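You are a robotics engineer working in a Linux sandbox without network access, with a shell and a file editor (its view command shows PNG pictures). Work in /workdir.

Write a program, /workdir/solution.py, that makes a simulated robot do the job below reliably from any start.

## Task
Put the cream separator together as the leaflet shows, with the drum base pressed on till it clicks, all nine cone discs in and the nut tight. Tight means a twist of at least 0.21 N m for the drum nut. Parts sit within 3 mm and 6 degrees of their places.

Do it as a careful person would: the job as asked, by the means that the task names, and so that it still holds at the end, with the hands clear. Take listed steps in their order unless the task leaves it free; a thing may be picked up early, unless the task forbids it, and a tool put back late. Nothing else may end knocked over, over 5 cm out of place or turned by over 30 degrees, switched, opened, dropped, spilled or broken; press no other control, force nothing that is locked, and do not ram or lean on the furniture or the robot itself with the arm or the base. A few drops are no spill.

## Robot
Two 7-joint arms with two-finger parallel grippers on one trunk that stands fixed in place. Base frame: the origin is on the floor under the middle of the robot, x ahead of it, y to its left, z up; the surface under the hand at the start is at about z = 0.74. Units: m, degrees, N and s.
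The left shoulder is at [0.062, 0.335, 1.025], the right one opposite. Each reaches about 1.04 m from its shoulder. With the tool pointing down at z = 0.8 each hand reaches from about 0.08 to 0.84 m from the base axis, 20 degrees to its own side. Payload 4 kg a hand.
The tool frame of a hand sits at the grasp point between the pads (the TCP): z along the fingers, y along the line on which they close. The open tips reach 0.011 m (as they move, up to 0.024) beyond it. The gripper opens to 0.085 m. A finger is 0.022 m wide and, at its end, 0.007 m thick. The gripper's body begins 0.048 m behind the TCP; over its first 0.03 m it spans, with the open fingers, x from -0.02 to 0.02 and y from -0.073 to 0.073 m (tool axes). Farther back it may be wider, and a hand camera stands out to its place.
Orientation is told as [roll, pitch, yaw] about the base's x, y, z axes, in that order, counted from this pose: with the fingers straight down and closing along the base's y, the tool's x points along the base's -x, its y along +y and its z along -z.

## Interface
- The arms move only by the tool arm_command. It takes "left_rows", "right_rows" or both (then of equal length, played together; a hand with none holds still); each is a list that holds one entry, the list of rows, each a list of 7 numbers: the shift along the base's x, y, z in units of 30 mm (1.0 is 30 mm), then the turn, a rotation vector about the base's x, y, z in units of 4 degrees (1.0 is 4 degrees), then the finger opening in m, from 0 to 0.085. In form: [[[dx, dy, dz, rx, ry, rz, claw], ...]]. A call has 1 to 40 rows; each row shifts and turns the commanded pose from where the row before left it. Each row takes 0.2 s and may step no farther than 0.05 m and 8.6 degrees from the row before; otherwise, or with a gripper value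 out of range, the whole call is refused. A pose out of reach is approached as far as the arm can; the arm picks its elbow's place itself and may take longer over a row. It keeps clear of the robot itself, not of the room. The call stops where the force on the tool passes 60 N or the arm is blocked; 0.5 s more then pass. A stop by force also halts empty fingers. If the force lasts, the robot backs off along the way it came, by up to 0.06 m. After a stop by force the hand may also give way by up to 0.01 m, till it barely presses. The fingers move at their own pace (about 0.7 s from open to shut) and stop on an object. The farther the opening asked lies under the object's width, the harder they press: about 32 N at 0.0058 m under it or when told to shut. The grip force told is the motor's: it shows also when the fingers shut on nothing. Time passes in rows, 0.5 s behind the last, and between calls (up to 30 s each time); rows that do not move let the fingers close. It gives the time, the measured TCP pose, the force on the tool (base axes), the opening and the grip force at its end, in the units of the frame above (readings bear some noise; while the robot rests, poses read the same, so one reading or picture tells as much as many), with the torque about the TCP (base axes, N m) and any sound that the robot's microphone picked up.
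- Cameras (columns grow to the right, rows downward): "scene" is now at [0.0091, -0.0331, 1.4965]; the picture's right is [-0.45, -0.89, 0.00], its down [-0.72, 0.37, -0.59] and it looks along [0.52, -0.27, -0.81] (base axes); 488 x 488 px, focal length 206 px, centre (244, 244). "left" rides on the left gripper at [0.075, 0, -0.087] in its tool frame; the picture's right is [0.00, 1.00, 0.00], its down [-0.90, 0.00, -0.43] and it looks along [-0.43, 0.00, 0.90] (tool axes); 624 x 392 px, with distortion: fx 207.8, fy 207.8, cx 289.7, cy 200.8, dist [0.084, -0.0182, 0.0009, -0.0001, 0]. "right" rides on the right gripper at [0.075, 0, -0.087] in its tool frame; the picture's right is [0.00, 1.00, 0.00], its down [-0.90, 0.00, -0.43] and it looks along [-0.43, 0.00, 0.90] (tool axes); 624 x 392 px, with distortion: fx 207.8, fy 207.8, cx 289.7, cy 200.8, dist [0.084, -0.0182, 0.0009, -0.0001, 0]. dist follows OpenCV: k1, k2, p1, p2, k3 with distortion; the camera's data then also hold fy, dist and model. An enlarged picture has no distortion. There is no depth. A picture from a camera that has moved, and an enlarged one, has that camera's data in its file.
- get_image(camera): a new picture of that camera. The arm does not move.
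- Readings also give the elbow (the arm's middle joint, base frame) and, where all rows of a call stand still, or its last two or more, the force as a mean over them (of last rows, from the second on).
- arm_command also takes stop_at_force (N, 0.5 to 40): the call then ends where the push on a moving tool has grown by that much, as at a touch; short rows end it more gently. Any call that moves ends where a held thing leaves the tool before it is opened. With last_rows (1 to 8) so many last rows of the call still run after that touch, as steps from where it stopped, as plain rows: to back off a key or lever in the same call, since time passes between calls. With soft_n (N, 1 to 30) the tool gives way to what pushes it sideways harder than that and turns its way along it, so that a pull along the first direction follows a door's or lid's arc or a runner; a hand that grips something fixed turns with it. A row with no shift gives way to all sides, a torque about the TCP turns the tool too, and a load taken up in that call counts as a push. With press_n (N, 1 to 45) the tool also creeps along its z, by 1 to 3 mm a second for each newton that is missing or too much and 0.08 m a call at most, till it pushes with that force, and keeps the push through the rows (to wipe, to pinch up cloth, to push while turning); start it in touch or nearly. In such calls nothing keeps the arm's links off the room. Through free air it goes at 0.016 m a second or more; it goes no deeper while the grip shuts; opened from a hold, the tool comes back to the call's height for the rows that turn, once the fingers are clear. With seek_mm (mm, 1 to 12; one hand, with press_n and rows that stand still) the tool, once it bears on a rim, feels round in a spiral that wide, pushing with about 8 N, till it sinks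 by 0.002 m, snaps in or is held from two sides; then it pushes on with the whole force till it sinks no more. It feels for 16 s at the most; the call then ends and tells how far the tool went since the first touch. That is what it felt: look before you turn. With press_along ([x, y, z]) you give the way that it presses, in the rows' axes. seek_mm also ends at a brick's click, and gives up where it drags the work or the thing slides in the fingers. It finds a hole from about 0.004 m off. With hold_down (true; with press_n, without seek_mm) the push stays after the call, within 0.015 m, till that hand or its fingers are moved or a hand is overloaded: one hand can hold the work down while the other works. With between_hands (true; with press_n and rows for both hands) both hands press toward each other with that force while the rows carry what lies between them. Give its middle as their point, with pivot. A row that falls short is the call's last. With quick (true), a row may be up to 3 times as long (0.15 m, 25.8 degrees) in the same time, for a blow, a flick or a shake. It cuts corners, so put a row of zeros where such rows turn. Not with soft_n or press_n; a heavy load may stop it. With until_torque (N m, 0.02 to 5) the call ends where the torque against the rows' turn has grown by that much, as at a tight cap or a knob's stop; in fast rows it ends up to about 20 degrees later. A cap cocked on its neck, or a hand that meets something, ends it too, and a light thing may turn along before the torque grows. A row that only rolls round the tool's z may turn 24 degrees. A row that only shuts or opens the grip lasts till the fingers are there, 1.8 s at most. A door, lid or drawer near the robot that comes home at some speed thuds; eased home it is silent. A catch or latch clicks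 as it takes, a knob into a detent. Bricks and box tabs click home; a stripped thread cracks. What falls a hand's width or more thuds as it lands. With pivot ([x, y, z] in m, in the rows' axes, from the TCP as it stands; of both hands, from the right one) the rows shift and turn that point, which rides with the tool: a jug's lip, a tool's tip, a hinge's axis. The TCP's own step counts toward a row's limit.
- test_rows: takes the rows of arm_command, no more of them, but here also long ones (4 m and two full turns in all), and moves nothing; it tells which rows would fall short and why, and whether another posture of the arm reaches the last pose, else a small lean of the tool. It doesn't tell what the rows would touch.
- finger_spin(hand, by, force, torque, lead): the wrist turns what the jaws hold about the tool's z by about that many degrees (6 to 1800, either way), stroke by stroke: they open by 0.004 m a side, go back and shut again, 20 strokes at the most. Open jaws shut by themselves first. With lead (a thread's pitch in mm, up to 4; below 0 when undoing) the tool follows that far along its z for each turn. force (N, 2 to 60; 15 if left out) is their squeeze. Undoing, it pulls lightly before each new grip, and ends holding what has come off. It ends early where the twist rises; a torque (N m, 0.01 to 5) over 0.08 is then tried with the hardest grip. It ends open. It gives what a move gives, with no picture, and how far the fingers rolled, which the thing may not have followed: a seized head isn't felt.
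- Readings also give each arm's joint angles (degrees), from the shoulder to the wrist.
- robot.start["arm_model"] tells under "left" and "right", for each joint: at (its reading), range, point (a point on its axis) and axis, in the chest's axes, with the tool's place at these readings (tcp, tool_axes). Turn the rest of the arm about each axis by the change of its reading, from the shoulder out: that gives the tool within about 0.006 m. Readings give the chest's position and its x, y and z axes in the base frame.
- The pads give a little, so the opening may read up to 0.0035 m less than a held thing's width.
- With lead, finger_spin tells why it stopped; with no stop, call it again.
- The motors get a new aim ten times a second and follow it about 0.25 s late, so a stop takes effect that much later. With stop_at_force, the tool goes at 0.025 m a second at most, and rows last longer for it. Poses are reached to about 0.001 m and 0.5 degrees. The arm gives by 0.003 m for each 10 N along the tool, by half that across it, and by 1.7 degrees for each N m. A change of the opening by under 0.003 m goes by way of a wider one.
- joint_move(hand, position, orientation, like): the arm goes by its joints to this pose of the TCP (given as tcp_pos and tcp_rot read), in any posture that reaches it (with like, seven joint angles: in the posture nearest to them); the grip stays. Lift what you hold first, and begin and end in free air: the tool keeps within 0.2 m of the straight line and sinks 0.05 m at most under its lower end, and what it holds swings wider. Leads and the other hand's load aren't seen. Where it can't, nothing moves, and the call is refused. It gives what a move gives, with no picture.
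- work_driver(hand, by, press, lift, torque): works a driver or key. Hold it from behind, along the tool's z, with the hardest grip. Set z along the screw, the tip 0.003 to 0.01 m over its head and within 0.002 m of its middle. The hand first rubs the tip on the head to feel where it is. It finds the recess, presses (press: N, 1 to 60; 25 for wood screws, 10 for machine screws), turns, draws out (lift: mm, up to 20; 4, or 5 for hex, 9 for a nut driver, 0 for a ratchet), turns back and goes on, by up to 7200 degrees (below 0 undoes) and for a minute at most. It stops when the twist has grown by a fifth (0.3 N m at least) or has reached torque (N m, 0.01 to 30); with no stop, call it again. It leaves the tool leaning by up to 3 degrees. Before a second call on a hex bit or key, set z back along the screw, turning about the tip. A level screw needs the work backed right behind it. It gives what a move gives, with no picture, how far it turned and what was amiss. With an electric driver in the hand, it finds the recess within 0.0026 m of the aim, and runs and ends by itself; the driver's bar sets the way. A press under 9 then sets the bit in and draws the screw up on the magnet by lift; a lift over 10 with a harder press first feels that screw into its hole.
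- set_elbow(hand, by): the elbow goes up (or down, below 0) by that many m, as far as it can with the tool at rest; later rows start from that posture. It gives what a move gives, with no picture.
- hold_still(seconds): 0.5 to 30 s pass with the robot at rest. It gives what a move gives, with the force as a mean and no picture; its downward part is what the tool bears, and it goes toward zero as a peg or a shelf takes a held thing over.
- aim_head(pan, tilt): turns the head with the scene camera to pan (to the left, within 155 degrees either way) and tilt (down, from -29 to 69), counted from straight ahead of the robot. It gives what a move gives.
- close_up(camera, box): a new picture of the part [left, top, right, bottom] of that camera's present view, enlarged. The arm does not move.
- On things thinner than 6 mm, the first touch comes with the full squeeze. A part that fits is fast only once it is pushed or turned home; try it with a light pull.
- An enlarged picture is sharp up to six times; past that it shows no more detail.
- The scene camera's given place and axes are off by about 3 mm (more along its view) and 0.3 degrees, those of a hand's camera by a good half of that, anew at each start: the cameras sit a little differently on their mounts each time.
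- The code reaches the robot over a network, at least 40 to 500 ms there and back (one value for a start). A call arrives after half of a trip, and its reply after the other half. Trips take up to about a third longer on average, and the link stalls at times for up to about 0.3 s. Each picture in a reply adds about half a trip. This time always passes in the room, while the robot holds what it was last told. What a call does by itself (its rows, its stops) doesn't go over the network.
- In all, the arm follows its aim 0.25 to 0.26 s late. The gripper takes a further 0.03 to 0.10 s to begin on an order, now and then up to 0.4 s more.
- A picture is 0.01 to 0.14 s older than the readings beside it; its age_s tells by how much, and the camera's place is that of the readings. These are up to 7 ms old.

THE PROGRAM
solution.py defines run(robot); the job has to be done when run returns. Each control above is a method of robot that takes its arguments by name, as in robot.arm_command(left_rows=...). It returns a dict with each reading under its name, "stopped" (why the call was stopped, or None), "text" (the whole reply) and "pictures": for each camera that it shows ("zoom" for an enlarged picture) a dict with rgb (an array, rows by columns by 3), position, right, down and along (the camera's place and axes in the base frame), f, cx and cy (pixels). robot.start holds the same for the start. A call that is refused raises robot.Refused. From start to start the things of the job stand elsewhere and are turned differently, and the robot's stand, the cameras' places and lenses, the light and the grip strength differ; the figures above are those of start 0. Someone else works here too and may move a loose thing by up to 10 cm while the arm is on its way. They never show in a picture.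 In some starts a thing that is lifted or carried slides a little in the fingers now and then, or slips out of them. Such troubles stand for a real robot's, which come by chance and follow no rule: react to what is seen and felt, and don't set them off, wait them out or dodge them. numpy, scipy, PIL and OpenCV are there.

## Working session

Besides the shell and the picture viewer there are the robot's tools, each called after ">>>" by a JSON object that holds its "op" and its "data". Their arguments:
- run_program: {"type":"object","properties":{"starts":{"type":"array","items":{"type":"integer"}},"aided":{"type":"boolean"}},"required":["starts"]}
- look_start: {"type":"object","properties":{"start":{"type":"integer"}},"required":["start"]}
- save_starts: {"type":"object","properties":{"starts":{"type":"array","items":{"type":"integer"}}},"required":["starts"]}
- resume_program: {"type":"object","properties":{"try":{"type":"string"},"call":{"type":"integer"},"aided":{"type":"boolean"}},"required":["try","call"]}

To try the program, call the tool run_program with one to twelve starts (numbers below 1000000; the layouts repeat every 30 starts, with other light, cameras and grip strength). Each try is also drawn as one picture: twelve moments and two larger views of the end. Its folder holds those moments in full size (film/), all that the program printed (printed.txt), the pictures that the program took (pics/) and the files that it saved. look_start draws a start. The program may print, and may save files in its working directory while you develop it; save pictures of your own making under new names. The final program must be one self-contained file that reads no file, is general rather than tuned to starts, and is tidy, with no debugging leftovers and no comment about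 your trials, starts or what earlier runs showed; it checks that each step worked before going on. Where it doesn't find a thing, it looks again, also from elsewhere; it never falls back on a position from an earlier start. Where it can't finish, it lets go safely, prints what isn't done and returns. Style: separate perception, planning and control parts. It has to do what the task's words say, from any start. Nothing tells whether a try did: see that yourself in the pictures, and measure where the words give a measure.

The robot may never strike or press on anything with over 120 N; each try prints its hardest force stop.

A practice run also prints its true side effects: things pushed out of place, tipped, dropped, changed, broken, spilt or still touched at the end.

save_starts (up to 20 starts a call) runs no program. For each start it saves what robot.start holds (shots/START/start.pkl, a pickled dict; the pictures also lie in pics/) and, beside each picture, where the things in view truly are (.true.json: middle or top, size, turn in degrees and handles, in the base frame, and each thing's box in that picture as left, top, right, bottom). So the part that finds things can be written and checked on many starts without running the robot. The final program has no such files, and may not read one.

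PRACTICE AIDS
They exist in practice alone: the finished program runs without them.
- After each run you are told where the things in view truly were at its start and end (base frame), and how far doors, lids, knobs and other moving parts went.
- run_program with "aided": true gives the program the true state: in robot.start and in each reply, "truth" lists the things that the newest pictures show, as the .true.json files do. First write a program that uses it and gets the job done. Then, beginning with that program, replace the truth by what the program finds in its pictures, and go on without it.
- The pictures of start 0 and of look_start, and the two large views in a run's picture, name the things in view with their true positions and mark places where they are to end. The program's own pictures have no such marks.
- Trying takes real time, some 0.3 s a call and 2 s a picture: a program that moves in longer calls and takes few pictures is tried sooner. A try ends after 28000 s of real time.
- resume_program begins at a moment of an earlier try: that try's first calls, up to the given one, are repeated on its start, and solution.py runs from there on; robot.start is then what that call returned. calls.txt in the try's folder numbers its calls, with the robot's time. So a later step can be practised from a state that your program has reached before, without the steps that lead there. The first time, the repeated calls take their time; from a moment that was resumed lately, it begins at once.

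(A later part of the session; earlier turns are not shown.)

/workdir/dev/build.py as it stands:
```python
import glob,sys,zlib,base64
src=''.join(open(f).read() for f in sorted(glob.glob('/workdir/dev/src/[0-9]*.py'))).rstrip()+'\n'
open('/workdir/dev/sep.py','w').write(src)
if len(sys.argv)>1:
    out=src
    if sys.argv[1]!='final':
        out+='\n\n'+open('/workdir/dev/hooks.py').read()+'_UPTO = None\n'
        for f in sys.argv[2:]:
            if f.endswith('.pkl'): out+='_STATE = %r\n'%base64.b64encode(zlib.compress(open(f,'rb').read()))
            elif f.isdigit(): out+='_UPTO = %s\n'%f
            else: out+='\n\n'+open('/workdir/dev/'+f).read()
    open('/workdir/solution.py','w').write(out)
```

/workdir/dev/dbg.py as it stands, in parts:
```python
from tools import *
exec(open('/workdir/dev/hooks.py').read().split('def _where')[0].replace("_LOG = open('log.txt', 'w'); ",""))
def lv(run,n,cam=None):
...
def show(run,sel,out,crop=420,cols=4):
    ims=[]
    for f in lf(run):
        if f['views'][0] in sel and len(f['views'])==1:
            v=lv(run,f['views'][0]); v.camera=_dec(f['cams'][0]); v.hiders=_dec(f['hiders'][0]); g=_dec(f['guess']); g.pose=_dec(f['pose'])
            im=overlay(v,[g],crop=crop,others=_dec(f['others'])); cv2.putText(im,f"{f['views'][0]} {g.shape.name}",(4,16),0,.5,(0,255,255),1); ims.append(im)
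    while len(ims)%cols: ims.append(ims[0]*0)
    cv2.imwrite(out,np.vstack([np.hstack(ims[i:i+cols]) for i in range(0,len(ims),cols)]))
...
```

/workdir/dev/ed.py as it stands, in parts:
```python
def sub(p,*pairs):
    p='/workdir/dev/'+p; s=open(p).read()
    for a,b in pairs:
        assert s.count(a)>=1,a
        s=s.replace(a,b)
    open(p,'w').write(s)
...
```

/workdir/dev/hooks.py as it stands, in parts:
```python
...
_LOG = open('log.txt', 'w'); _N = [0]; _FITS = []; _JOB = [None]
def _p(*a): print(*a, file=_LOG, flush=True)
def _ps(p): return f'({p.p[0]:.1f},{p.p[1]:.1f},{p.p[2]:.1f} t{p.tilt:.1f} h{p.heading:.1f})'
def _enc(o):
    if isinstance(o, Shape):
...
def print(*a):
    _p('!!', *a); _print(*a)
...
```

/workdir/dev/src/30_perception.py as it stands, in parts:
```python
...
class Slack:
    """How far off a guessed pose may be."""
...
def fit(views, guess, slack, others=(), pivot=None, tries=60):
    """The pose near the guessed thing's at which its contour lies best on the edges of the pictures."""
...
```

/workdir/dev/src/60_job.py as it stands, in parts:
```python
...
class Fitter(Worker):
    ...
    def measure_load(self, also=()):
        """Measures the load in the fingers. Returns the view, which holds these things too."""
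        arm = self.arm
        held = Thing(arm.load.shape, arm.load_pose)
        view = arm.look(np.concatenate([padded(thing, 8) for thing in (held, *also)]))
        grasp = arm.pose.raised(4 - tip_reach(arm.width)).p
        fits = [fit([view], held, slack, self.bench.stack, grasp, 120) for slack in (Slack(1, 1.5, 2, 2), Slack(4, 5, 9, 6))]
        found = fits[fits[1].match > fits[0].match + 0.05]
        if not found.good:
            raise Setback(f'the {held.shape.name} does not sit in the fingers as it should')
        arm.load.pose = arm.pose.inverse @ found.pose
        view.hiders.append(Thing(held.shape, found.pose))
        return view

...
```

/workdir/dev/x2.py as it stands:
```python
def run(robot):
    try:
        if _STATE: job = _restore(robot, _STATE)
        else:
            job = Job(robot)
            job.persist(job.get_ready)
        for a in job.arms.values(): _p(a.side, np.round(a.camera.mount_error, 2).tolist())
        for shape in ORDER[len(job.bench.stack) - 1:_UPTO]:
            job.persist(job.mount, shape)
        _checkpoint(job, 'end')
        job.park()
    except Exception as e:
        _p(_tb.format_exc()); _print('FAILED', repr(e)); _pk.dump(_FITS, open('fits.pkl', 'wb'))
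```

```bash
cd /workdir/dev; python3 - <<'E'
from ed import *
sub('hooks.py',("def _p(*a): print(*a, file=_LOG, flush=True)","def _p(*a):\n    _LOG.write(' '.join(map(str, a)) + '\\n'); _LOG.flush()"))
E
cat ed.py lg.sh dbg.py; python3 build.py dev x2.py; python3 -c "import ast;ast.parse(open('/workdir/solution.py').read())"; ls ../runs; nproc
```

```text
def sub(p,*pairs):
    p='/workdir/dev/'+p; s=open(p).read()
    for a,b in pairs:
        assert s.count(a)>=1,a
        s=s.replace(a,b)
    open(p,'w').write(s)
def cut(p,start,end,new):
    p='/workdir/dev/'+p; s=open(p).read(); a=s.index(start); b=s.index(end,a) if end else len(s)
    open(p,'w').write(s[:a]+new+s[b:])
#!/bin/bash
# lg.sh run from to : log between checkpoints, short
sed -n "/checkpoint.*$2/,/checkpoint.*$3/p" /workdir/runs/$1/log.txt | sed -E 's/ off \[[^]]*\]//; s/mount>//; s/ +/ /g; s/\[ /[/g' | cut -c1-${4:-200}
from tools import *
exec(open('/workdir/dev/hooks.py').read().split('def _where')[0].replace("_LOG = open('log.txt', 'w'); ",""))
def lv(run,n,cam=None):
    pic,c=pickle.load(open(f'/workdir/runs/{run}/view{n:04d}.pkl','rb')); return View(pic,cam or _dec(c))
def lc(run,n): return _dec(pickle.load(open(f'/workdir/runs/{run}/view{n:04d}.pkl','rb'))[1])
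def lf(run): return pickle.load(open(f'/workdir/runs/{run}/fits.pkl','rb'))
def show(run,sel,out,crop=420,cols=4):
    ims=[]
    for f in lf(run):
        if f['views'][0] in sel and len(f['views'])==1:
            v=lv(run,f['views'][0]); v.camera=_dec(f['cams'][0]); v.hiders=_dec(f['hiders'][0]); g=_dec(f['guess']); g.pose=_dec(f['pose'])
            im=overlay(v,[g],crop=crop,others=_dec(f['others'])); cv2.putText(im,f"{f['views'][0]} {g.shape.name}",(4,16),0,.5,(0,255,255),1); ims.append(im)
    while len(ims)%cols: ims.append(ims[0]*0)
    cv2.imwrite(out,np.vstack([np.hstack(ims[i:i+cols]) for i in range(0,len(ims),cols)]))
dec=_dec
def ls(run,k=-1):
    f=sorted(glob.glob(f'/workdir/runs/{run}/state*.pkl'))[k] if isinstance(k,int) else f'/workdir/runs/{run}/state{k}.pkl'
    n,tag,st=pickle.load(open(f,'rb')); return dec(st)
002_start1
003_start1
004_start1
005_start1
006_start1
007_start0
007_start10
007_start11
007_start12
007_start2
007_start3
007_start4
007_start5
007_start6
007_start7
007_start8
007_start9
008_start0
009_start0
010_start0
010_start4
011_start0
011_start4
012_start4
013_start1
013_start2
013_start3
013_start4
2
```

>>> {"op": "run_program", "data": {"starts": [1]}}

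```text
start 1: the program ran to its end; ended at 111 s after 32 calls; force stops 0; side effects: separator bowl is still touched; picture: runs/014_start1/film.png
truly, at the start (base frame, m): separator base middle [0.513, -0.141, 0.794], turned -92.0 degrees; sealing ring middle [0.372, 0.298, 0.759], turned -88.0 degrees; cone disc middle [0.457, 0.301, 0.771], turned -88.0 degrees; cone disc middle [0.46, 0.213, 0.771], turned -88.0 degrees; cone disc middle [0.463, 0.125, 0.771], turned -88.0 degrees; cone disc middle [0.542, 0.304, 0.771], turned -88.0 degrees; cone disc middle [0.545, 0.216, 0.771], turned -88.0 degrees; cone disc middle [0.548, 0.128, 0.771], turned -88.0 degrees; cone disc middle [0.627, 0.307, 0.771], turned -88.0 degrees; cone disc middle [0.631, 0.219, 0.771], turned -88.0 degrees; cone disc middle [0.634, 0.131, 0.771], turned -88.0 degrees; top disc middle [0.637, 0.043, 0.779], turned -88.0 degrees; drum hood middle [0.356, 0.031, 0.785], turned 146.0 degrees; milk spout middle [0.378, -0.322, 0.764], turned 68.0 degrees; cream spout middle [0.349, -0.557, 0.765], turned -143.0 degrees; float chamber middle [0.618, -0.593, 0.764], turned 35.0 degrees
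truly, at the end (base frame, m): separator base middle [0.513, -0.141, 0.794], turned -92.0 degrees; sealing ring middle [0.372, 0.298, 0.759], turned -88.0 degrees; cone disc middle [0.457, 0.301, 0.771], turned -88.0 degrees; cone disc middle [0.46, 0.213, 0.771], turned -88.0 degrees; cone disc middle [0.463, 0.125, 0.771], turned -88.0 degrees; cone disc middle [0.542, 0.304, 0.771], turned -88.0 degrees; cone disc middle [0.545, 0.216, 0.771], turned -88.0 degrees; cone disc middle [0.548, 0.128, 0.771], turned -88.0 degrees; cone disc middle [0.627, 0.307, 0.771], turned -88.0 degrees; cone disc middle [0.631, 0.219, 0.771], turned -88.0 degrees; cone disc middle [0.634, 0.131, 0.771], turned -88.0 degrees; top disc middle [0.637, 0.043, 0.779], turned -88.0 degrees; drum hood middle [0.356, 0.031, 0.785], turned 146.0 degrees; milk spout middle [0.378, -0.322, 0.764], turned 68.0 degrees; cream spout middle [0.349, -0.557, 0.765], turned -143.0 degrees; float chamber middle [0.618, -0.593, 0.764], turned 35.0 degrees
FAILED TypeError('list indices must be integers or slices, not numpy.bool')
```

```bash
cd /workdir/dev; cut -c1-220 ../runs/014_start1/log.txt | tail -40
```

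```text
   fit calibrate [20] cone disc (457.3,302.5,766.5 t0.1 h-0.0) step [ 0.4  3.3  1.4  0.1 -0.1 -0. ] m0.99 s1.00
   fit calibrate [22] cone disc (456.8,299.5,766.4 t0.1 h0.0) step [-0.1  0.3  1.3  0.1 -0.   0. ] m1.00 s1.00
   fit calibrate [25] cone disc (458.7,301.0,766.4 t0.2 h-0.0) step [ 1.8  1.8  1.3  0.1  0.1 -0. ] m1.00 s1.00
   fit calibrate [20] cone disc (457.6,300.8,765.2 t0.1 h2.0) step [ 0.1  0.1  0.1  0.1 -0.1  0. ] m0.98 s1.00
   fit calibrate [22] cone disc (457.5,300.8,765.2 t0.1 h2.0) step [-0.   0.   0.1  0.1  0.   0. ] m1.00 s1.00
   fit calibrate [25] cone disc (457.4,300.8,765.2 t0.1 h2.0) step [-0.1  0.   0.1  0.1  0.1  0. ] m1.00 s1.00
   fit calibrate [20] cone disc (457.6,300.8,765.2 t0.1 h1.9) step [ 0.1  0.   0.1  0.1 -0.1  0. ] m0.98 s1.00
   fit calibrate [22] cone disc (457.5,300.8,765.2 t0.1 h1.9) step [-0.   0.   0.1  0.1 -0.  -0. ] m1.00 s1.00
   fit calibrate [25] cone disc (457.4,300.8,765.2 t0.1 h1.9) step [-0.1  0.   0.1  0.1  0.1  0. ] m1.00 s1.00
right [0.4, -0.22, -4.88, -0.07, 0.06, -0.05]
left [0.94, -1.44, 0.68, 0.03, 0.05, -0.14]
== checkpoint 25 drum base
26 100s >hover>travel>travel>command  l [349.5 -91.4 898.8] [ 0  0 60] F [-0.4  0.8  0.6] w70.2 q [-37  85  26  64  44]  
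   fit measure [27] drum base (349.7,-90.8,739.9 t0.1 h0.0) step [ 0.2  0.2 -0.2 -0.1  0.1  0. ] m0.98 s0.92
28 101s unt>fetch>take>glide>command  l [350.3 -90.1 882.6] [ 0  0 60] F [ 0.3 -0.1  0.6] w40.4 q [-36  86  26  61  44]  
29 104s ount>fetch>take>feel>command  l [349.6 -90.4 828.5] [ 0  0 60] F [ 0.5 -0.2 -0.1] w40.4 q [-34  90  29  54  41] {'stop_at_force': 5.0} 
30 106s tch>take>set_fingers>command  l [349.3 -91.4 829.1] [ 0  0 60] F [-0.3  0.4 -0.1] w16.0 q [-34  89  29  54  41]  
31 110s >stage>travel>travel>command  l [ 511.8 -142.   958.6] [ 0  0 57] F [ 0.5 -1.3 -1.3] w16.0 q [-34  36  28  91  66]  
   fit measure_load [32] drum base (512.4,-142.0,869.4 t0.1 h-2.4) step [ 0.3 -0.4 -0.1  0.   0.  -0. ] m0.96 s0.83
   fit measure_load [32] drum base (512.4,-142.0,869.4 t0.1 h-2.4) step [ 0.3 -0.4 -0.1  0.   0.  -0. ] m0.96 s0.83
Traceback (most recent call last):
  File "solution.py", line 1750, in run
    job.persist(job.mount, shape)
    ~~~~~~~~~~~^^^^^^^^^^^^^^^^^^
  File "solution.py", line 1260, in persist
    return step(*arguments)
  File "solution.py", line 1731, in _mount_logged
    _mount(self, shape)
    ~~~~~~^^^^^^^^^^^^^
  File "solution.py", line 1628, in mount
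    part = self.insert(goal)
  File "solution.py", line 1601, in insert
    pose = self.stage(goal)
  File "solution.py", line 1521, in stage
    view = self.measure_load(guides)
  File "solution.py", line 1496, in measure_load
    found = fits[fits[1].match > fits[0].match + 0.05]
            ~~~~^^^^^^^^^^^^^^^^^^^^^^^^^^^^^^^^^^^^^^
TypeError: list indices must be integers or slices, not numpy.bool
```

```bash
cd /workdir/dev; python3 - <<'E'
from ed import *
sub('src/60_job.py',("""        fits = [fit([view], held, slack, self.bench.stack, grasp, 120) for slack in (Slack(1, 1.5, 2, 2), Slack(4, 5, 9, 6))]
        found = fits[fits[1].match > fits[0].match + 0.05]
""","""        near, far = (fit([view], held, slack, self.bench.stack, grasp, 120)
                     for slack in (Slack(1, 1.5, 2, 2), Slack(4, 5, 9, 6)))
        found = far if far.match > near.match + 0.05 else near
"""))
E
python3 build.py dev x2.py
```

```text
(no output)
```

>>> {"op": "run_program", "data": {"starts": [1,2]}}

```text
start 1: the program ran to its end; ended at 914 s after 356 calls; force stops 0; side effects: none; picture: runs/015_start1/film.png
truly, at the start (base frame, m): separator base middle [0.513, -0.141, 0.794], turned -92.0 degrees; sealing ring middle [0.372, 0.298, 0.759], turned -88.0 degrees; cone disc middle [0.457, 0.301, 0.771], turned -88.0 degrees; cone disc middle [0.46, 0.213, 0.771], turned -88.0 degrees; cone disc middle [0.463, 0.125, 0.771], turned -88.0 degrees; cone disc middle [0.542, 0.304, 0.771], turned -88.0 degrees; cone disc middle [0.545, 0.216, 0.771], turned -88.0 degrees; cone disc middle [0.548, 0.128, 0.771], turned -88.0 degrees; cone disc middle [0.627, 0.307, 0.771], turned -88.0 degrees; cone disc middle [0.631, 0.219, 0.771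], turned -88.0 degrees; cone disc middle [0.634, 0.131, 0.771], turned -88.0 degrees; top disc middle [0.637, 0.043, 0.779], turned -88.0 degrees; drum hood middle [0.356, 0.031, 0.785], turned 146.0 degrees; milk spout middle [0.378, -0.322, 0.764], turned 68.0 degrees; cream spout middle [0.349, -0.557, 0.765], turned -143.0 degrees; float chamber middle [0.618, -0.593, 0.764], turned 35.0 degrees
truly, at the end (base frame, m): separator base middle [0.513, -0.141, 0.794], turned -92.0 degrees; sealing ring middle [0.514, -0.14, 0.808], turned -105.0 degrees; cone disc middle [0.515, -0.141, 0.844], turned -85.0 degrees; cone disc middle [0.515, -0.141, 0.832], turned -88.0 degrees; cone disc middle [0.514, -0.141, 0.824], turned -95.0 degrees; cone disc middle [0.515, -0.141, 0.848], turned -93.0 degrees; cone disc middle [0.515, -0.141, 0.836], turned -93.0 degrees; cone disc middle [0.514, -0.142, 0.82], turned -89.0 degrees; cone disc middle [0.514, -0.142, 0.852], turned -91.0 degrees; cone disc middle [0.515, -0.141, 0.84], turned -93.0 degrees; cone disc middle [0.515, -0.141, 0.828], turned -94.0 degrees; top disc middle [0.514, -0.14, 0.864], turned -90.0 degrees; drum hood middle [0.514, -0.141, 0.846], turned 144.0 degrees; milk spout middle [0.499, -0.121, 0.859], turned -143.0 degrees; cream spout middle [0.497, -0.158, 0.885], turned -42.0 degrees; float chamber middle [0.513, -0.14, 0.913], turned 33.0 degrees
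Setback: arm_command was refused: row 1 steps farther than a row can; nothing moved.
Setback: the plug cannot be brought there.
Setback: the plug cannot be brought there.
Setback: the fingers missed the plug.
FAILED Setback('the fingers missed the plug')

start 2: the program ran to its end; ended at 493 s after 206 calls; force stops 0; side effects: none; picture: runs/015_start2/film.png
truly, at the start (base frame, m): separator base middle [0.405, -0.282, 0.794], turned -88.0 degrees; sealing ring middle [0.274, 0.162, 0.759], turned -93.0 degrees; cone disc middle [0.359, 0.158, 0.771], turned -93.0 degrees; cone disc middle [0.354, 0.07, 0.771], turned -93.0 degrees; cone disc middle [0.35, -0.018, 0.771], turned -93.0 degrees; cone disc middle [0.444, 0.153, 0.771], turned -93.0 degrees; cone disc middle [0.44, 0.065, 0.771], turned -93.0 degrees; cone disc middle [0.435, -0.022, 0.771], turned -93.0 degrees; cone disc middle [0.53, 0.149, 0.771], turned -93.0 degrees; cone disc middle [0.525, 0.061, 0.771], turned -93.0 degrees; cone disc middle [0.52, -0.027, 0.771], turned -93.0 degrees; top disc middle [0.515, -0.115, 0.779], turned -93.0 degrees; drum hood middle [0.253, 0.067, 0.785], turned 38.0 degrees; milk spout middle [0.274, -0.501, 0.764], turned 3.0 degrees; cream spout middle [0.286, -0.714, 0.764], turned -57.0 degrees; float chamber middle [0.566, -0.646, 0.766], turned 8.0 degrees
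truly, at the end (base frame, m): separator base middle [0.405, -0.282, 0.794], turned -88.0 degrees; sealing ring middle [0.406, -0.282, 0.808], turned -168.0 degrees; cone disc middle [0.406, -0.282, 0.844], turned -89.0 degrees; cone disc middle [0.406, -0.282, 0.832], turned -108.0 degrees; cone disc middle [0.354, -0.014, 0.772], turned -87.0 degrees; cone disc middle [0.406, -0.282, 0.84], turned -107.0 degrees; cone disc middle [0.406, -0.282, 0.828], turned -85.0 degrees; cone disc middle [0.406, -0.282, 0.82], turned -90.0 degrees; cone disc middle [0.406, -0.282, 0.848], turned -90.0 degrees; cone disc middle [0.406, -0.282, 0.836], turned -88.0 degrees; cone disc middle [0.406, -0.282, 0.824], turned -84.0 degrees; top disc middle [0.515, -0.115, 0.779], turned -93.0 degrees; drum hood middle [0.253, 0.067, 0.785], turned 38.0 degrees; milk spout middle [0.274, -0.501, 0.764], turned 3.0 degrees; cream spout middle [0.286, -0.714, 0.764], turned -57.0 degrees; float chamber middle [0.566, -0.646, 0.766], turned 8.0 degrees
Setback: the cone disc left the fingers.
Setback: the cone disc is not where it was.
Setback: the right arm did not get there: out of reach.
Setback: the right arm did not get there: out of reach.
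Setback: the right arm did not get there: out of reach.
Setback: the right arm did not get there: out of reach.
FAILED Setback('the right arm did not get there: out of reach')
```

```bash
cd /workdir/dev; grep -a '##\|!!' ../runs/015_start1/log.txt | cut -c1-150; ./lg.sh 015_start1 plug zzz 230
```

```text
## placed drum base (0.0,-0.1,61.2 t0.0 h0.0) left
## placed sealing ring (-0.2,-0.7,66.6 t0.0 h-0.0) left
## placed cone disc (0.1,0.3,74.4 t0.0 h0.0) left
## placed cone disc (0.0,-0.0,78.3 t0.0 h-0.0) left
## placed cone disc (-0.7,-0.6,82.6 t0.0 h-0.0) left
## placed cone disc (-0.2,-0.5,86.4 t0.0 h-0.0) left
## placed cone disc (-0.5,-0.3,90.3 t0.0 h-0.0) left
## placed cone disc (-0.4,-0.1,93.9 t0.0 h-0.0) left
## placed cone disc (-0.7,-0.3,98.0 t0.0 h-0.0) left
## placed cone disc (-0.9,-0.1,102.4 t0.0 h-0.0) left
## placed cone disc (-0.0,0.8,105.9 t0.0 h-0.0) left
## placed top disc (-0.0,-0.8,109.6 t0.0 h0.0) left
## placed drum hood (0.6,0.1,69.8 t0.0 h0.0) right
## placed drum nut (-0.1,-0.0,142.8 t0.0 h-0.0) right
## placed milk spout (0.6,-0.5,103.0 t0.0 h-50.8) right
## placed cream spout (0.5,-0.8,129.1 t0.0 h50.1) right
## placed float chamber (1.3,-0.3,155.1 t0.0 h-0.0) right
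## placed float (1.4,0.8,165.4 t0.0 h-0.0) right
## placed bowl (1.1,0.5,181.8 t0.0 h-0.0) right
!! Setback: arm_command was refused: row 1 steps farther than a row can; nothing moved.
!! Setback: the plug cannot be brought there.
!! Setback: the plug cannot be brought there.
!! Setback: the fingers missed the plug.
== checkpoint 329 plug
330 870s to_see>travel>travel>command r [476.3 -615.9 853.1] [0 0 -105] F [0.5 -0.7 0.5] w85.4 q [-5 91 4 51 106] 
 fit measure [331] plug (456.6,-557.1,761.7 t101.4 h137.1) step [0.7 1.1 2. 0.6 0.4 -0.4] m0.78 s0.82
332 876s >hover>travel>travel>command r [509.9 -613.6 839.3] [1 -26 133] F [-1. -0.2 -0.5] w70.6 q [24 48 -22 99 -1] 
 fit measure [333] plug (458.0,-558.1,762.8 t100.6 h138.4) step [1.3 -1. 1.1 -0.7 -0.4 0.3] m0.86 s0.75
334 878s elsewhere>take>glide>command r [511.9 -614.8 826.3] [1 -26 134] F [-0.2 0.6 -0.5] w44.6 q [24 49 -22 97 -1] 
335 881s _elsewhere>take>feel>command r [512.5 -614.2 770.4] [1 -26 133] F [-0.3 0.1 0.5] w44.6 q [25 51 -24 91 0] {'stop_at_force': 5.0} 
336 882s ere>take>set_fingers>command r [512.5 -614.1 770.6] [1 -26 133] F [0.1 0.5 0.2] w34.2 q [25 51 -24 91 0] 
337 887s >stage>travel>travel>command r [511.9 -614.5 994.9] [1 -25 134] F [-0.8 -0.7 -0.5] w34.2 q [-3 31 -3 117 -14] right hand out of reach, approached as far as the arm can: row 16 (row 16: joint 6 at its end (1 is at the shou
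!! Setback: arm_command was refused: row 1 steps farther than a row can; nothing moved.
== checkpoint 338 plug
!! Setback: the plug cannot be brought there.
== checkpoint 338 plug
!! Setback: the plug cannot be brought there.
== checkpoint 338 plug
339 890s >stage>travel>travel>command r [511.4 -613.6 813.3] [1 -25 134] F [0.6 0.2 -0.1] w34.2 q [-2 50 -2 92 -12] 
 fit measure_load [340] plug (455.5,-557.7,805.0 t101.0 h137.2) step [-1.3 0.1 -0.2 0.5 0.3 0.5] m0.78 s0.69
 fit measure_load [340] plug (455.7,-557.8,801.9 t98.3 h129.9) step [-1.1 -0.1 -3.3 -0.6 -2.4 0.2] m0.75 s0.69
341 891s put_down>stage>glide>command r [513. -614.9 815.9] [1 -25 133] F [0.6 -0.6 -0.3] w34.2 q [-2 50 -2 92 -12] 
342 893s >put_down>lower>feel>command r [513.5 -614.5 786.6] [1 -25 133] F [0.7 -0.9 -0.4] w34.2 q [-2 51 -2 89 -12] {'stop_at_force': 4.0} 
343 895s >put_down>lower>feel>command r [513.6 -615.3 770.6] [1 -25 133] F [1.1 0.7 2.4] w34.2 q [-2 51 -2 88 -12] {'stop_at_force': 4.0} 
344 896s e>let_go>set_fingers>command r [513.5 -615.3 769.3] [1 -25 132] F [-0.3 -1. -0.4] w43.2 q [-2 51 -3 88 -12] 
345 898s n>release>rise>glide>command r [514.3 -614.8 816.4] [1 -25 132] F [-0.6 -0.6 0.1] w43.2 q [-2 49 -3 92 -13] 
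346 899s >release>set_fingers>command r [513.6 -614.8 816.1] [1 -25 132] F [0. 0. 0.4] w85.0 q [-2 50 -3 92 -13] 
347 901s to_see>travel>travel>command r [464.3 -566.5 853.9] [0 0 135] F [0. 0. 0.1] w85.0 q [-3 98 2 48 -16] 
 fit measure [348] plug (458.9,-558.9,763.6 t97.5 h134.3) step [0.7 0. 1.5 -1.8 -2.9 -0.5] m0.79 s0.76
349 904s >hover>travel>travel>command r [512.8 -615.9 846.6] [0 -23 134] F [-0.8 0.4 -1. ] w70.5 q [-3 53 -2 91 -12] 
 fit measure [350] plug (460.3,-559.8,763.9 t99.1 h131.5) step [1.5 -0.9 0.3 1.4 0.8 -0.1] m0.87 s0.74
351 906s elsewhere>take>glide>command r [513.8 -617.6 829.3] [0 -24 134] F [0.5 0.2 -0.6] w44.5 q [-3 51 -2 92 -12] 
352 908s _elsewhere>take>feel>command r [513.5 -616.7 774.9] [0 -24 134] F [-0.5 -0.2 -0.5] w44.5 q [-3 53 -3 86 -11] {'stop_at_force': 5.0} 
353 910s ere>take>set_fingers>command r [513.6 -617.1 775.8] [-1 -24 134] F [0.7 -1. 1.6] w24.5 q [-3 52 -3 86 -11] 
354 911s ere>take>set_fingers>command r [513.7 -616.5 774.9] [-1 -24 134] F [0.3 0.7 0.4] w44.2 q [-3 52 -3 86 -11] 
!! Setback: the fingers missed the plug.
355 912s et_clear>set_fingers>command r [513.8 -616.6 775.1] [-1 -24 134] F [-0.7 -0.3 1.1] w48.5 q [-3 52 -3 86 -11] 
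356 914s get_clear>rise>glide>command r [513. -617.3 818.4] [-1 -24 134] F [0.3 0.1 0.3] w48.5 q [-3 51 -3 90 -11] 
Traceback (most recent call last):
 File "solution.py", line 1751, in run
 job.persist(job.mount, shape)
 ~~~~~~~~~~~^^^^^^^^^^^^^^^^^^
 File "solution.py", line 1260, in persist
 return step(*arguments)
 File "solution.py", line 1732, in _mount_logged
 _mount(self, shape)
 ~~~~~~^^^^^^^^^^^^^
 File "solution.py", line 1626, in mount
 self.fetch(self.find(shape), goal)
 ~~~~~~~~~~^^^^^^^^^^^^^^^^^^^^^^^^
 File "solution.py", line 1460, in fetch
 self.lay_elsewhere(part, goal)
 ~~~~~~~~~~~~~~~~~~^^^^^^^^^^^^
 File "solution.py", line 1473, in lay_elsewhere
 self.take(part, grip)
 ~~~~~~~~~^^^^^^^^^^^^
 File "solution.py", line 1447, in take
 raise Setback(f'the fingers missed the {part.shape.name}')
<run_path>.Setback: the fingers missed the plug
```

```bash
cd /workdir/dev; grep -an '!!' ../runs/015_start2/log.txt | cut -c1-150; tail -62 ../runs/015_start2/log.txt | head -42 | sed -E 's/ +/ /g' | cut -c1-230
```

```text
108:!! Setback: the cone disc left the fingers.
115:!! Setback: the cone disc is not where it was.
263:!! Setback: the right arm did not get there: out of reach.
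267:!! Setback: the right arm did not get there: out of reach.
271:!! Setback: the right arm did not get there: out of reach.
275:!! Setback: the right arm did not get there: out of reach.
 fit measure_load [190] cone disc (406.2,-281.7,920.3 t0.6 h2.1) step [ 0. 0.4 -0. 0.2 -0.8 -0. ] m0.86 s0.97
 fit follow_stack [190] drum base (405.3,-281.7,801.4 t0.0 h-178.1) step [-0.2 0.1 0. -0. 0. 0. ] m0.90 s0.44
191 467s t>insert>stage>glide>command r [ 406.7 -281.4 936.5] [ -1 0 -73] F [-0.3 0.2 0.1] w56.8 q [-111 111 -28 63 134] 
192 469s nt>insert>lower>feel>command r [ 406.4 -282.4 907.1] [ -1 0 -73] F [ 0.1 -0.2 -0.6] w56.8 q [-114 114 -32 58 137] {'stop_at_force': 4.0} 
193 474s nt>insert>lower>feel>command r [ 406. -282.3 859. ] [ -1 0 -73] F [ 0.2 -0.6 1.1] w56.6 q [-119 118 -38 52 143] {'stop_at_force': 4.0} stopped in row 20 (right hand): TOUCH; 
 fit measure_load [194] cone disc (405.5,-281.6,841.6 t0.3 h2.0) step [ 0.3 0.8 -0.1 -0.1 -0.1 -0. ] m0.82 s0.81
 fit measure_load [194] cone disc (405.5,-281.6,841.6 t0.3 h2.0) step [ 0.3 0.8 -0.1 -0.1 -0.1 -0. ] m0.84 s0.81
195 476s e>let_go>set_fingers>command r [ 405.8 -282.2 858.8] [ -1 0 -73] F [ 0.1 -0.2 0.3] w66.2 q [-119 118 -38 52 143] 
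196 479s t>release>rise>glide>command r [ 406.6 -282.1 940.3] [ -1 0 -73] F [-0.2 0.3 0.4] w66.2 q [-110 111 -28 64 134] 
197 481s >release>set_fingers>command r [ 406.5 -282.1 940.2] [ -1 0 -73] F [ 0.2 -0.2 0.4] w85.4 q [-110 111 -28 64 134] 
 fit in_seat [198] cone disc (405.5,-281.7,841.7 t0.0 h-178.1) step [ 0.2 0. -0.8 -0. -0. 0. ] m0.90 s0.81
## placed cone disc (-0.1,-0.3,101.7 t0.0 h0.0) right
== checkpoint 198 cone disc
199 485s e>park>travel>travel>command r [ 305.3 -612.6 1123.3] [ 0 0 -122] F [ 0. -0.8 -0.5] w85.4 q [-89 82 -28 97 140] right hand out of reach, approached as far as the arm can: row 13 (row 13: joint 1 at its end (1 is at the sh
!! Setback: the right arm did not get there: out of reach.
200 486s et_clear>set_fingers>command r [ 305.3 -612.6 1123.4] [ 0 0 -122] F [-0.4 0.5 0.4] w85.4 q [-89 82 -28 97 140] 
== checkpoint 200 cone disc
201 487s e>park>travel>travel>command r [ 306. -613.8 1125.4] [ 0 -1 -123] F [-0.6 -0.5 0.2] w85.4 q [-88 82 -28 97 140] right hand out of reach, approached as far as the arm can: row 1 (row 1: joint 1 at its end (1 is at the shou
!! Setback: the right arm did not get there: out of reach.
202 488s et_clear>set_fingers>command r [ 305.9 -613.7 1125.3] [ 0 -1 -123] F [-0.5 0. 0.1] w85.4 q [-88 82 -28 97 140] 
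== checkpoint 202 cone disc
203 489s e>park>travel>travel>command r [ 305.8 -614.6 1126.6] [ 1 0 -123] F [ 0.2 -0.4 0.1] w85.4 q [-89 82 -28 97 139] right hand out of reach, approached as far as the arm can: row 1 (row 1: joint 1 at its end (1 is at the shou
!! Setback: the right arm did not get there: out of reach.
204 490s et_clear>set_fingers>command r [ 305.8 -614.6 1126.5] [ 1 0 -123] F [-0.5 0.2 0.1] w85.4 q [-89 82 -28 97 139] 
== checkpoint 204 cone disc
205 492s e>park>travel>travel>command r [ 306.3 -615.5 1127.1] [ 1 0 -123] F [-0.4 -1. -0.2] w85.4 q [-89 82 -28 97 139] right hand out of reach, approached as far as the arm can: row 1 (row 1: joint 1 at its end (1 is at the shou
!! Setback: the right arm did not get there: out of reach.
206 493s et_clear>set_fingers>command r [ 306.2 -615.4 1127.3] [ 1 0 -123] F [ 0.1 -0.5 0. ] w85.4 q [-89 82 -28 97 139] 
Traceback (most recent call last):
 File "solution.py", line 1751, in run
 job.persist(job.mount, shape)
 ~~~~~~~~~~~^^^^^^^^^^^^^^^^^^
 File "solution.py", line 1260, in persist
 return step(*arguments)
 File "solution.py", line 1732, in _mount_logged
 _mount(self, shape)
 ~~~~~~^^^^^^^^^^^^^
 File "solution.py", line 1626, in mount
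 self.fetch(self.find(shape), goal)
 ~~~~~~~~~^^^^^^^
 File "solution.py", line 1396, in find
 self.take_stock(self.survey())
```

```bash
cd /workdir/dev; sed -n '100,135p' ../runs/015_start2/log.txt | sed -E 's/ +/ /g' | cut -c1-250; python3 - <<'E'
from dbg import *
show('015_start1',[331,333,340,348,350],'/workdir/v/a.png',cols=3)
E
grep -a '^33[78] ' ../runs/015_start1/log.txt; grep -a '^199 ' ../runs/015_start2/log.txt
```

```text
## placed cone disc (-0.3,-0.6,74.0 t0.0 h-0.0) right
== checkpoint 75 cone disc
76 218s >hover>travel>travel>command r [350.1 -17.6 851.4] [ 0 0 -75] F [-0.7 0.8 -0.6] w72.5 q [-125 106 -40 55 99] 
 fit measure [77] cone disc (349.2,-17.5,765.1 t0.1 h0.0) step [-2.4 -1. -0.2 -0.2 0.2 0. ] m1.00 s1.00
78 220s unt>fetch>take>glide>command r [349.2 -19.1 835.1] [ 0 0 -75] F [ 0.3 -0.5 0. ] w72.5 q [-126 107 -42 54 100] 
79 223s ount>fetch>take>feel>command r [348.2 -17.7 783.7] [ 0 0 -75] F [ 0.6 -0.4 0.2] w72.5 q [-132 109 -48 47 104] {'stop_at_force': 5.0} 
80 225s tch>take>set_fingers>command r [348.6 -16.8 784.3] [ 0 0 -75] F [-0.4 -0.5 3. ] w56.5 q [-132 109 -48 48 104] 
81 227s >stage>travel>travel>command r [350.2 -14. 811.5] [ 0 1 -75] F [-0.2 -1.4 0.4] w50.4 q [-129 107 -45 51 102] stopped in row 4 (right hand): the held thing left the tool; the commanded pose is now the measured one
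!! Setback: the cone disc left the fingers.
82 228s et_clear>set_fingers>command r [349.1 -14.6 810.2] [ 0 0 -75] F [-0.4 0.6 0. ] w54.3 q [-129 108 -45 51 102] 
83 230s get_clear>rise>glide>command r [349.5 -14. 866.2] [ 0 0 -75] F [ 0.3 1. -0.7] w54.3 q [-124 104 -39 58 97] 
== checkpoint 83 cone disc
84 233s to_see>travel>travel>command r [ 344.1 -2.4 1021.9] [ 0 0 -75] F [ 0. -0.2 -0.2] w85.4 q [-115 87 -27 80 84] 
86 239s >hover>travel>travel>command r [353.1 -8.5 855.8] [ 3 -14 -75] F [-0.3 -0.5 1.1] w72.4 q [-120 98 -30 60 83] 
 fit measure [87] cone disc (353.0,-11.4,769.3 t18.0 h1.1) step [-1.5 1.3 -2.8 -3.9 -1.1 -0.5] m0.28 s1.00
!! Setback: the cone disc is not where it was.
88 241s et_clear>set_fingers>command r [353.2 -8.4 856.1] [ 3 -14 -75] F [-0.8 0.7 1.6] w76.3 q [-120 98 -30 60 83] 
89 242s get_clear>rise>glide>command r [353. -9.3 866.4] [ 3 -14 -75] F [ 0.3 -0.3 -0.2] w76.3 q [-119 98 -30 61 83] 
== checkpoint 89 cone disc
90 245s to_see>travel>travel>command r [ 351.2 -1.4 1021.2] [ 0 0 -75] F [ 0.2 -0.8 -0.4] w85.2 q [-115 86 -28 81 85] 
92 251s >hover>travel>travel>command r [518.7 -26.7 850.6] [ 0 0 -75] F [-0.1 -0.2 0.2] w72.3 q [-128 79 -42 68 104] 
 fit measure [93] cone disc (519.8,-26.3,765.2 t0.1 h0.0) step [0.2 0.5 0.2 0. 0.4 0. ] m1.00 s1.00
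94 253s unt>fetch>take>glide>command r [518.6 -26.5 836.7] [ 0 0 -75] F [ 0.6 -0.4 0.2] w72.3 q [-129 80 -42 66 104] 
95 256s ount>fetch>take>feel>command r [520.3 -25. 782.7] [ 0 0 -75] F [ 0. -0.3 0.1] w72.3 q [-131 82 -46 61 106] {'stop_at_force': 5.0} 
96 258s tch>take>set_fingers>command r [520.2 -25.1 782.7] [ 0 0 -75] F [0.9 0.4 0.2] w56.7 q [-131 82 -46 61 106] 
97 263s >stage>travel>travel>command r [ 406. -280.8 937.1] [ 0 0 -73] F [ 0.1 -0.4 -0.3] w56.6 q [-115 112 -25 60 130] 
 fit measure_load [98] cone disc (406.3,-281.9,919.5 t0.9 h1.6) step [ 0.6 0.2 -0.2 0.3 -1. 0. ] m0.87 s0.99
 fit measure_load [98] cone disc (406.3,-281.9,919.5 t0.9 h1.6) step [ 0.6 0.2 -0.2 0.3 -1. 0. ] m0.88 s0.99
 fit follow_stack [98] drum base (405.4,-281.9,801.3 t0.0 h-178.1) step [ 0.1 -0. -0.1 0. 0. 0. ] m0.93 s0.54
99 265s t>insert>stage>glide>command r [ 405.1 -281.9 937.2] [ -1 0 -73] F [-0.4 0.6 0.6] w56.6 q [-115 111 -25 61 130] 
100 268s nt>insert>lower>feel>command r [ 404.7 -280.1 909.2] [ -1 0 -73] F [ 0.2 -0.8 0.4] w56.6 q [-117 114 -28 57 133] {'stop_at_force': 4.0} 
101 273s nt>insert>lower>feel>command r [ 405. -280.9 854. ] [ -1 0 -73] F [ 3.2 -0.1 0. ] w56.6 q [-123 119 -36 49 140] {'stop_at_force': 4.0} 
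 fit measure_load [102] cone disc (404.8,-282.0,836.3 t0.3 h2.1) step [-0.1 0.1 -0.1 -0.1 -0. -0. ] m0.80 s0.79
 fit measure_load [102] cone disc (404.8,-282.0,836.3 t0.3 h2.1) step [-0.1 0.1 -0.1 -0.1 -0. -0. ] m0.81 s0.79
103 275s e>let_go>set_fingers>command r [ 403.8 -281.7 854.1] [ -1 0 -73] F [-0.1 -0.5 -0.3] w65.7 q [-123 119 -37 48 141] 
104 278s t>release>rise>glide>command r [ 406.3 -280.7 940.5] [ -1 0 -73] F [-0.7 0.2 0.2] w65.7 q [-115 111 -25 61 130] 
337 887s >stage>travel>travel>command  r [ 511.9 -614.5  994.9] [  1 -25 134] F [-0.8 -0.7 -0.5] w34.2 q [ -3  31  -3 117 -14]  right hand out of reach, approached as far as the arm can: row 16 (row 16: joint 6 at its end (1 is at the shoulder); short by 0.009 m and 0.0 degrees)
199 485s e>park>travel>travel>command  r [ 305.3 -612.6 1123.3] [   0    0 -122] F [ 0.  -0.8 -0.5] w85.4 q [-89  82 -28  97 140]  right hand out of reach, approached as far as the arm can: row 13 (row 13: joint 1 at its end (1 is at the shoulder); short by 0.016 m and 2.0 degrees)
```

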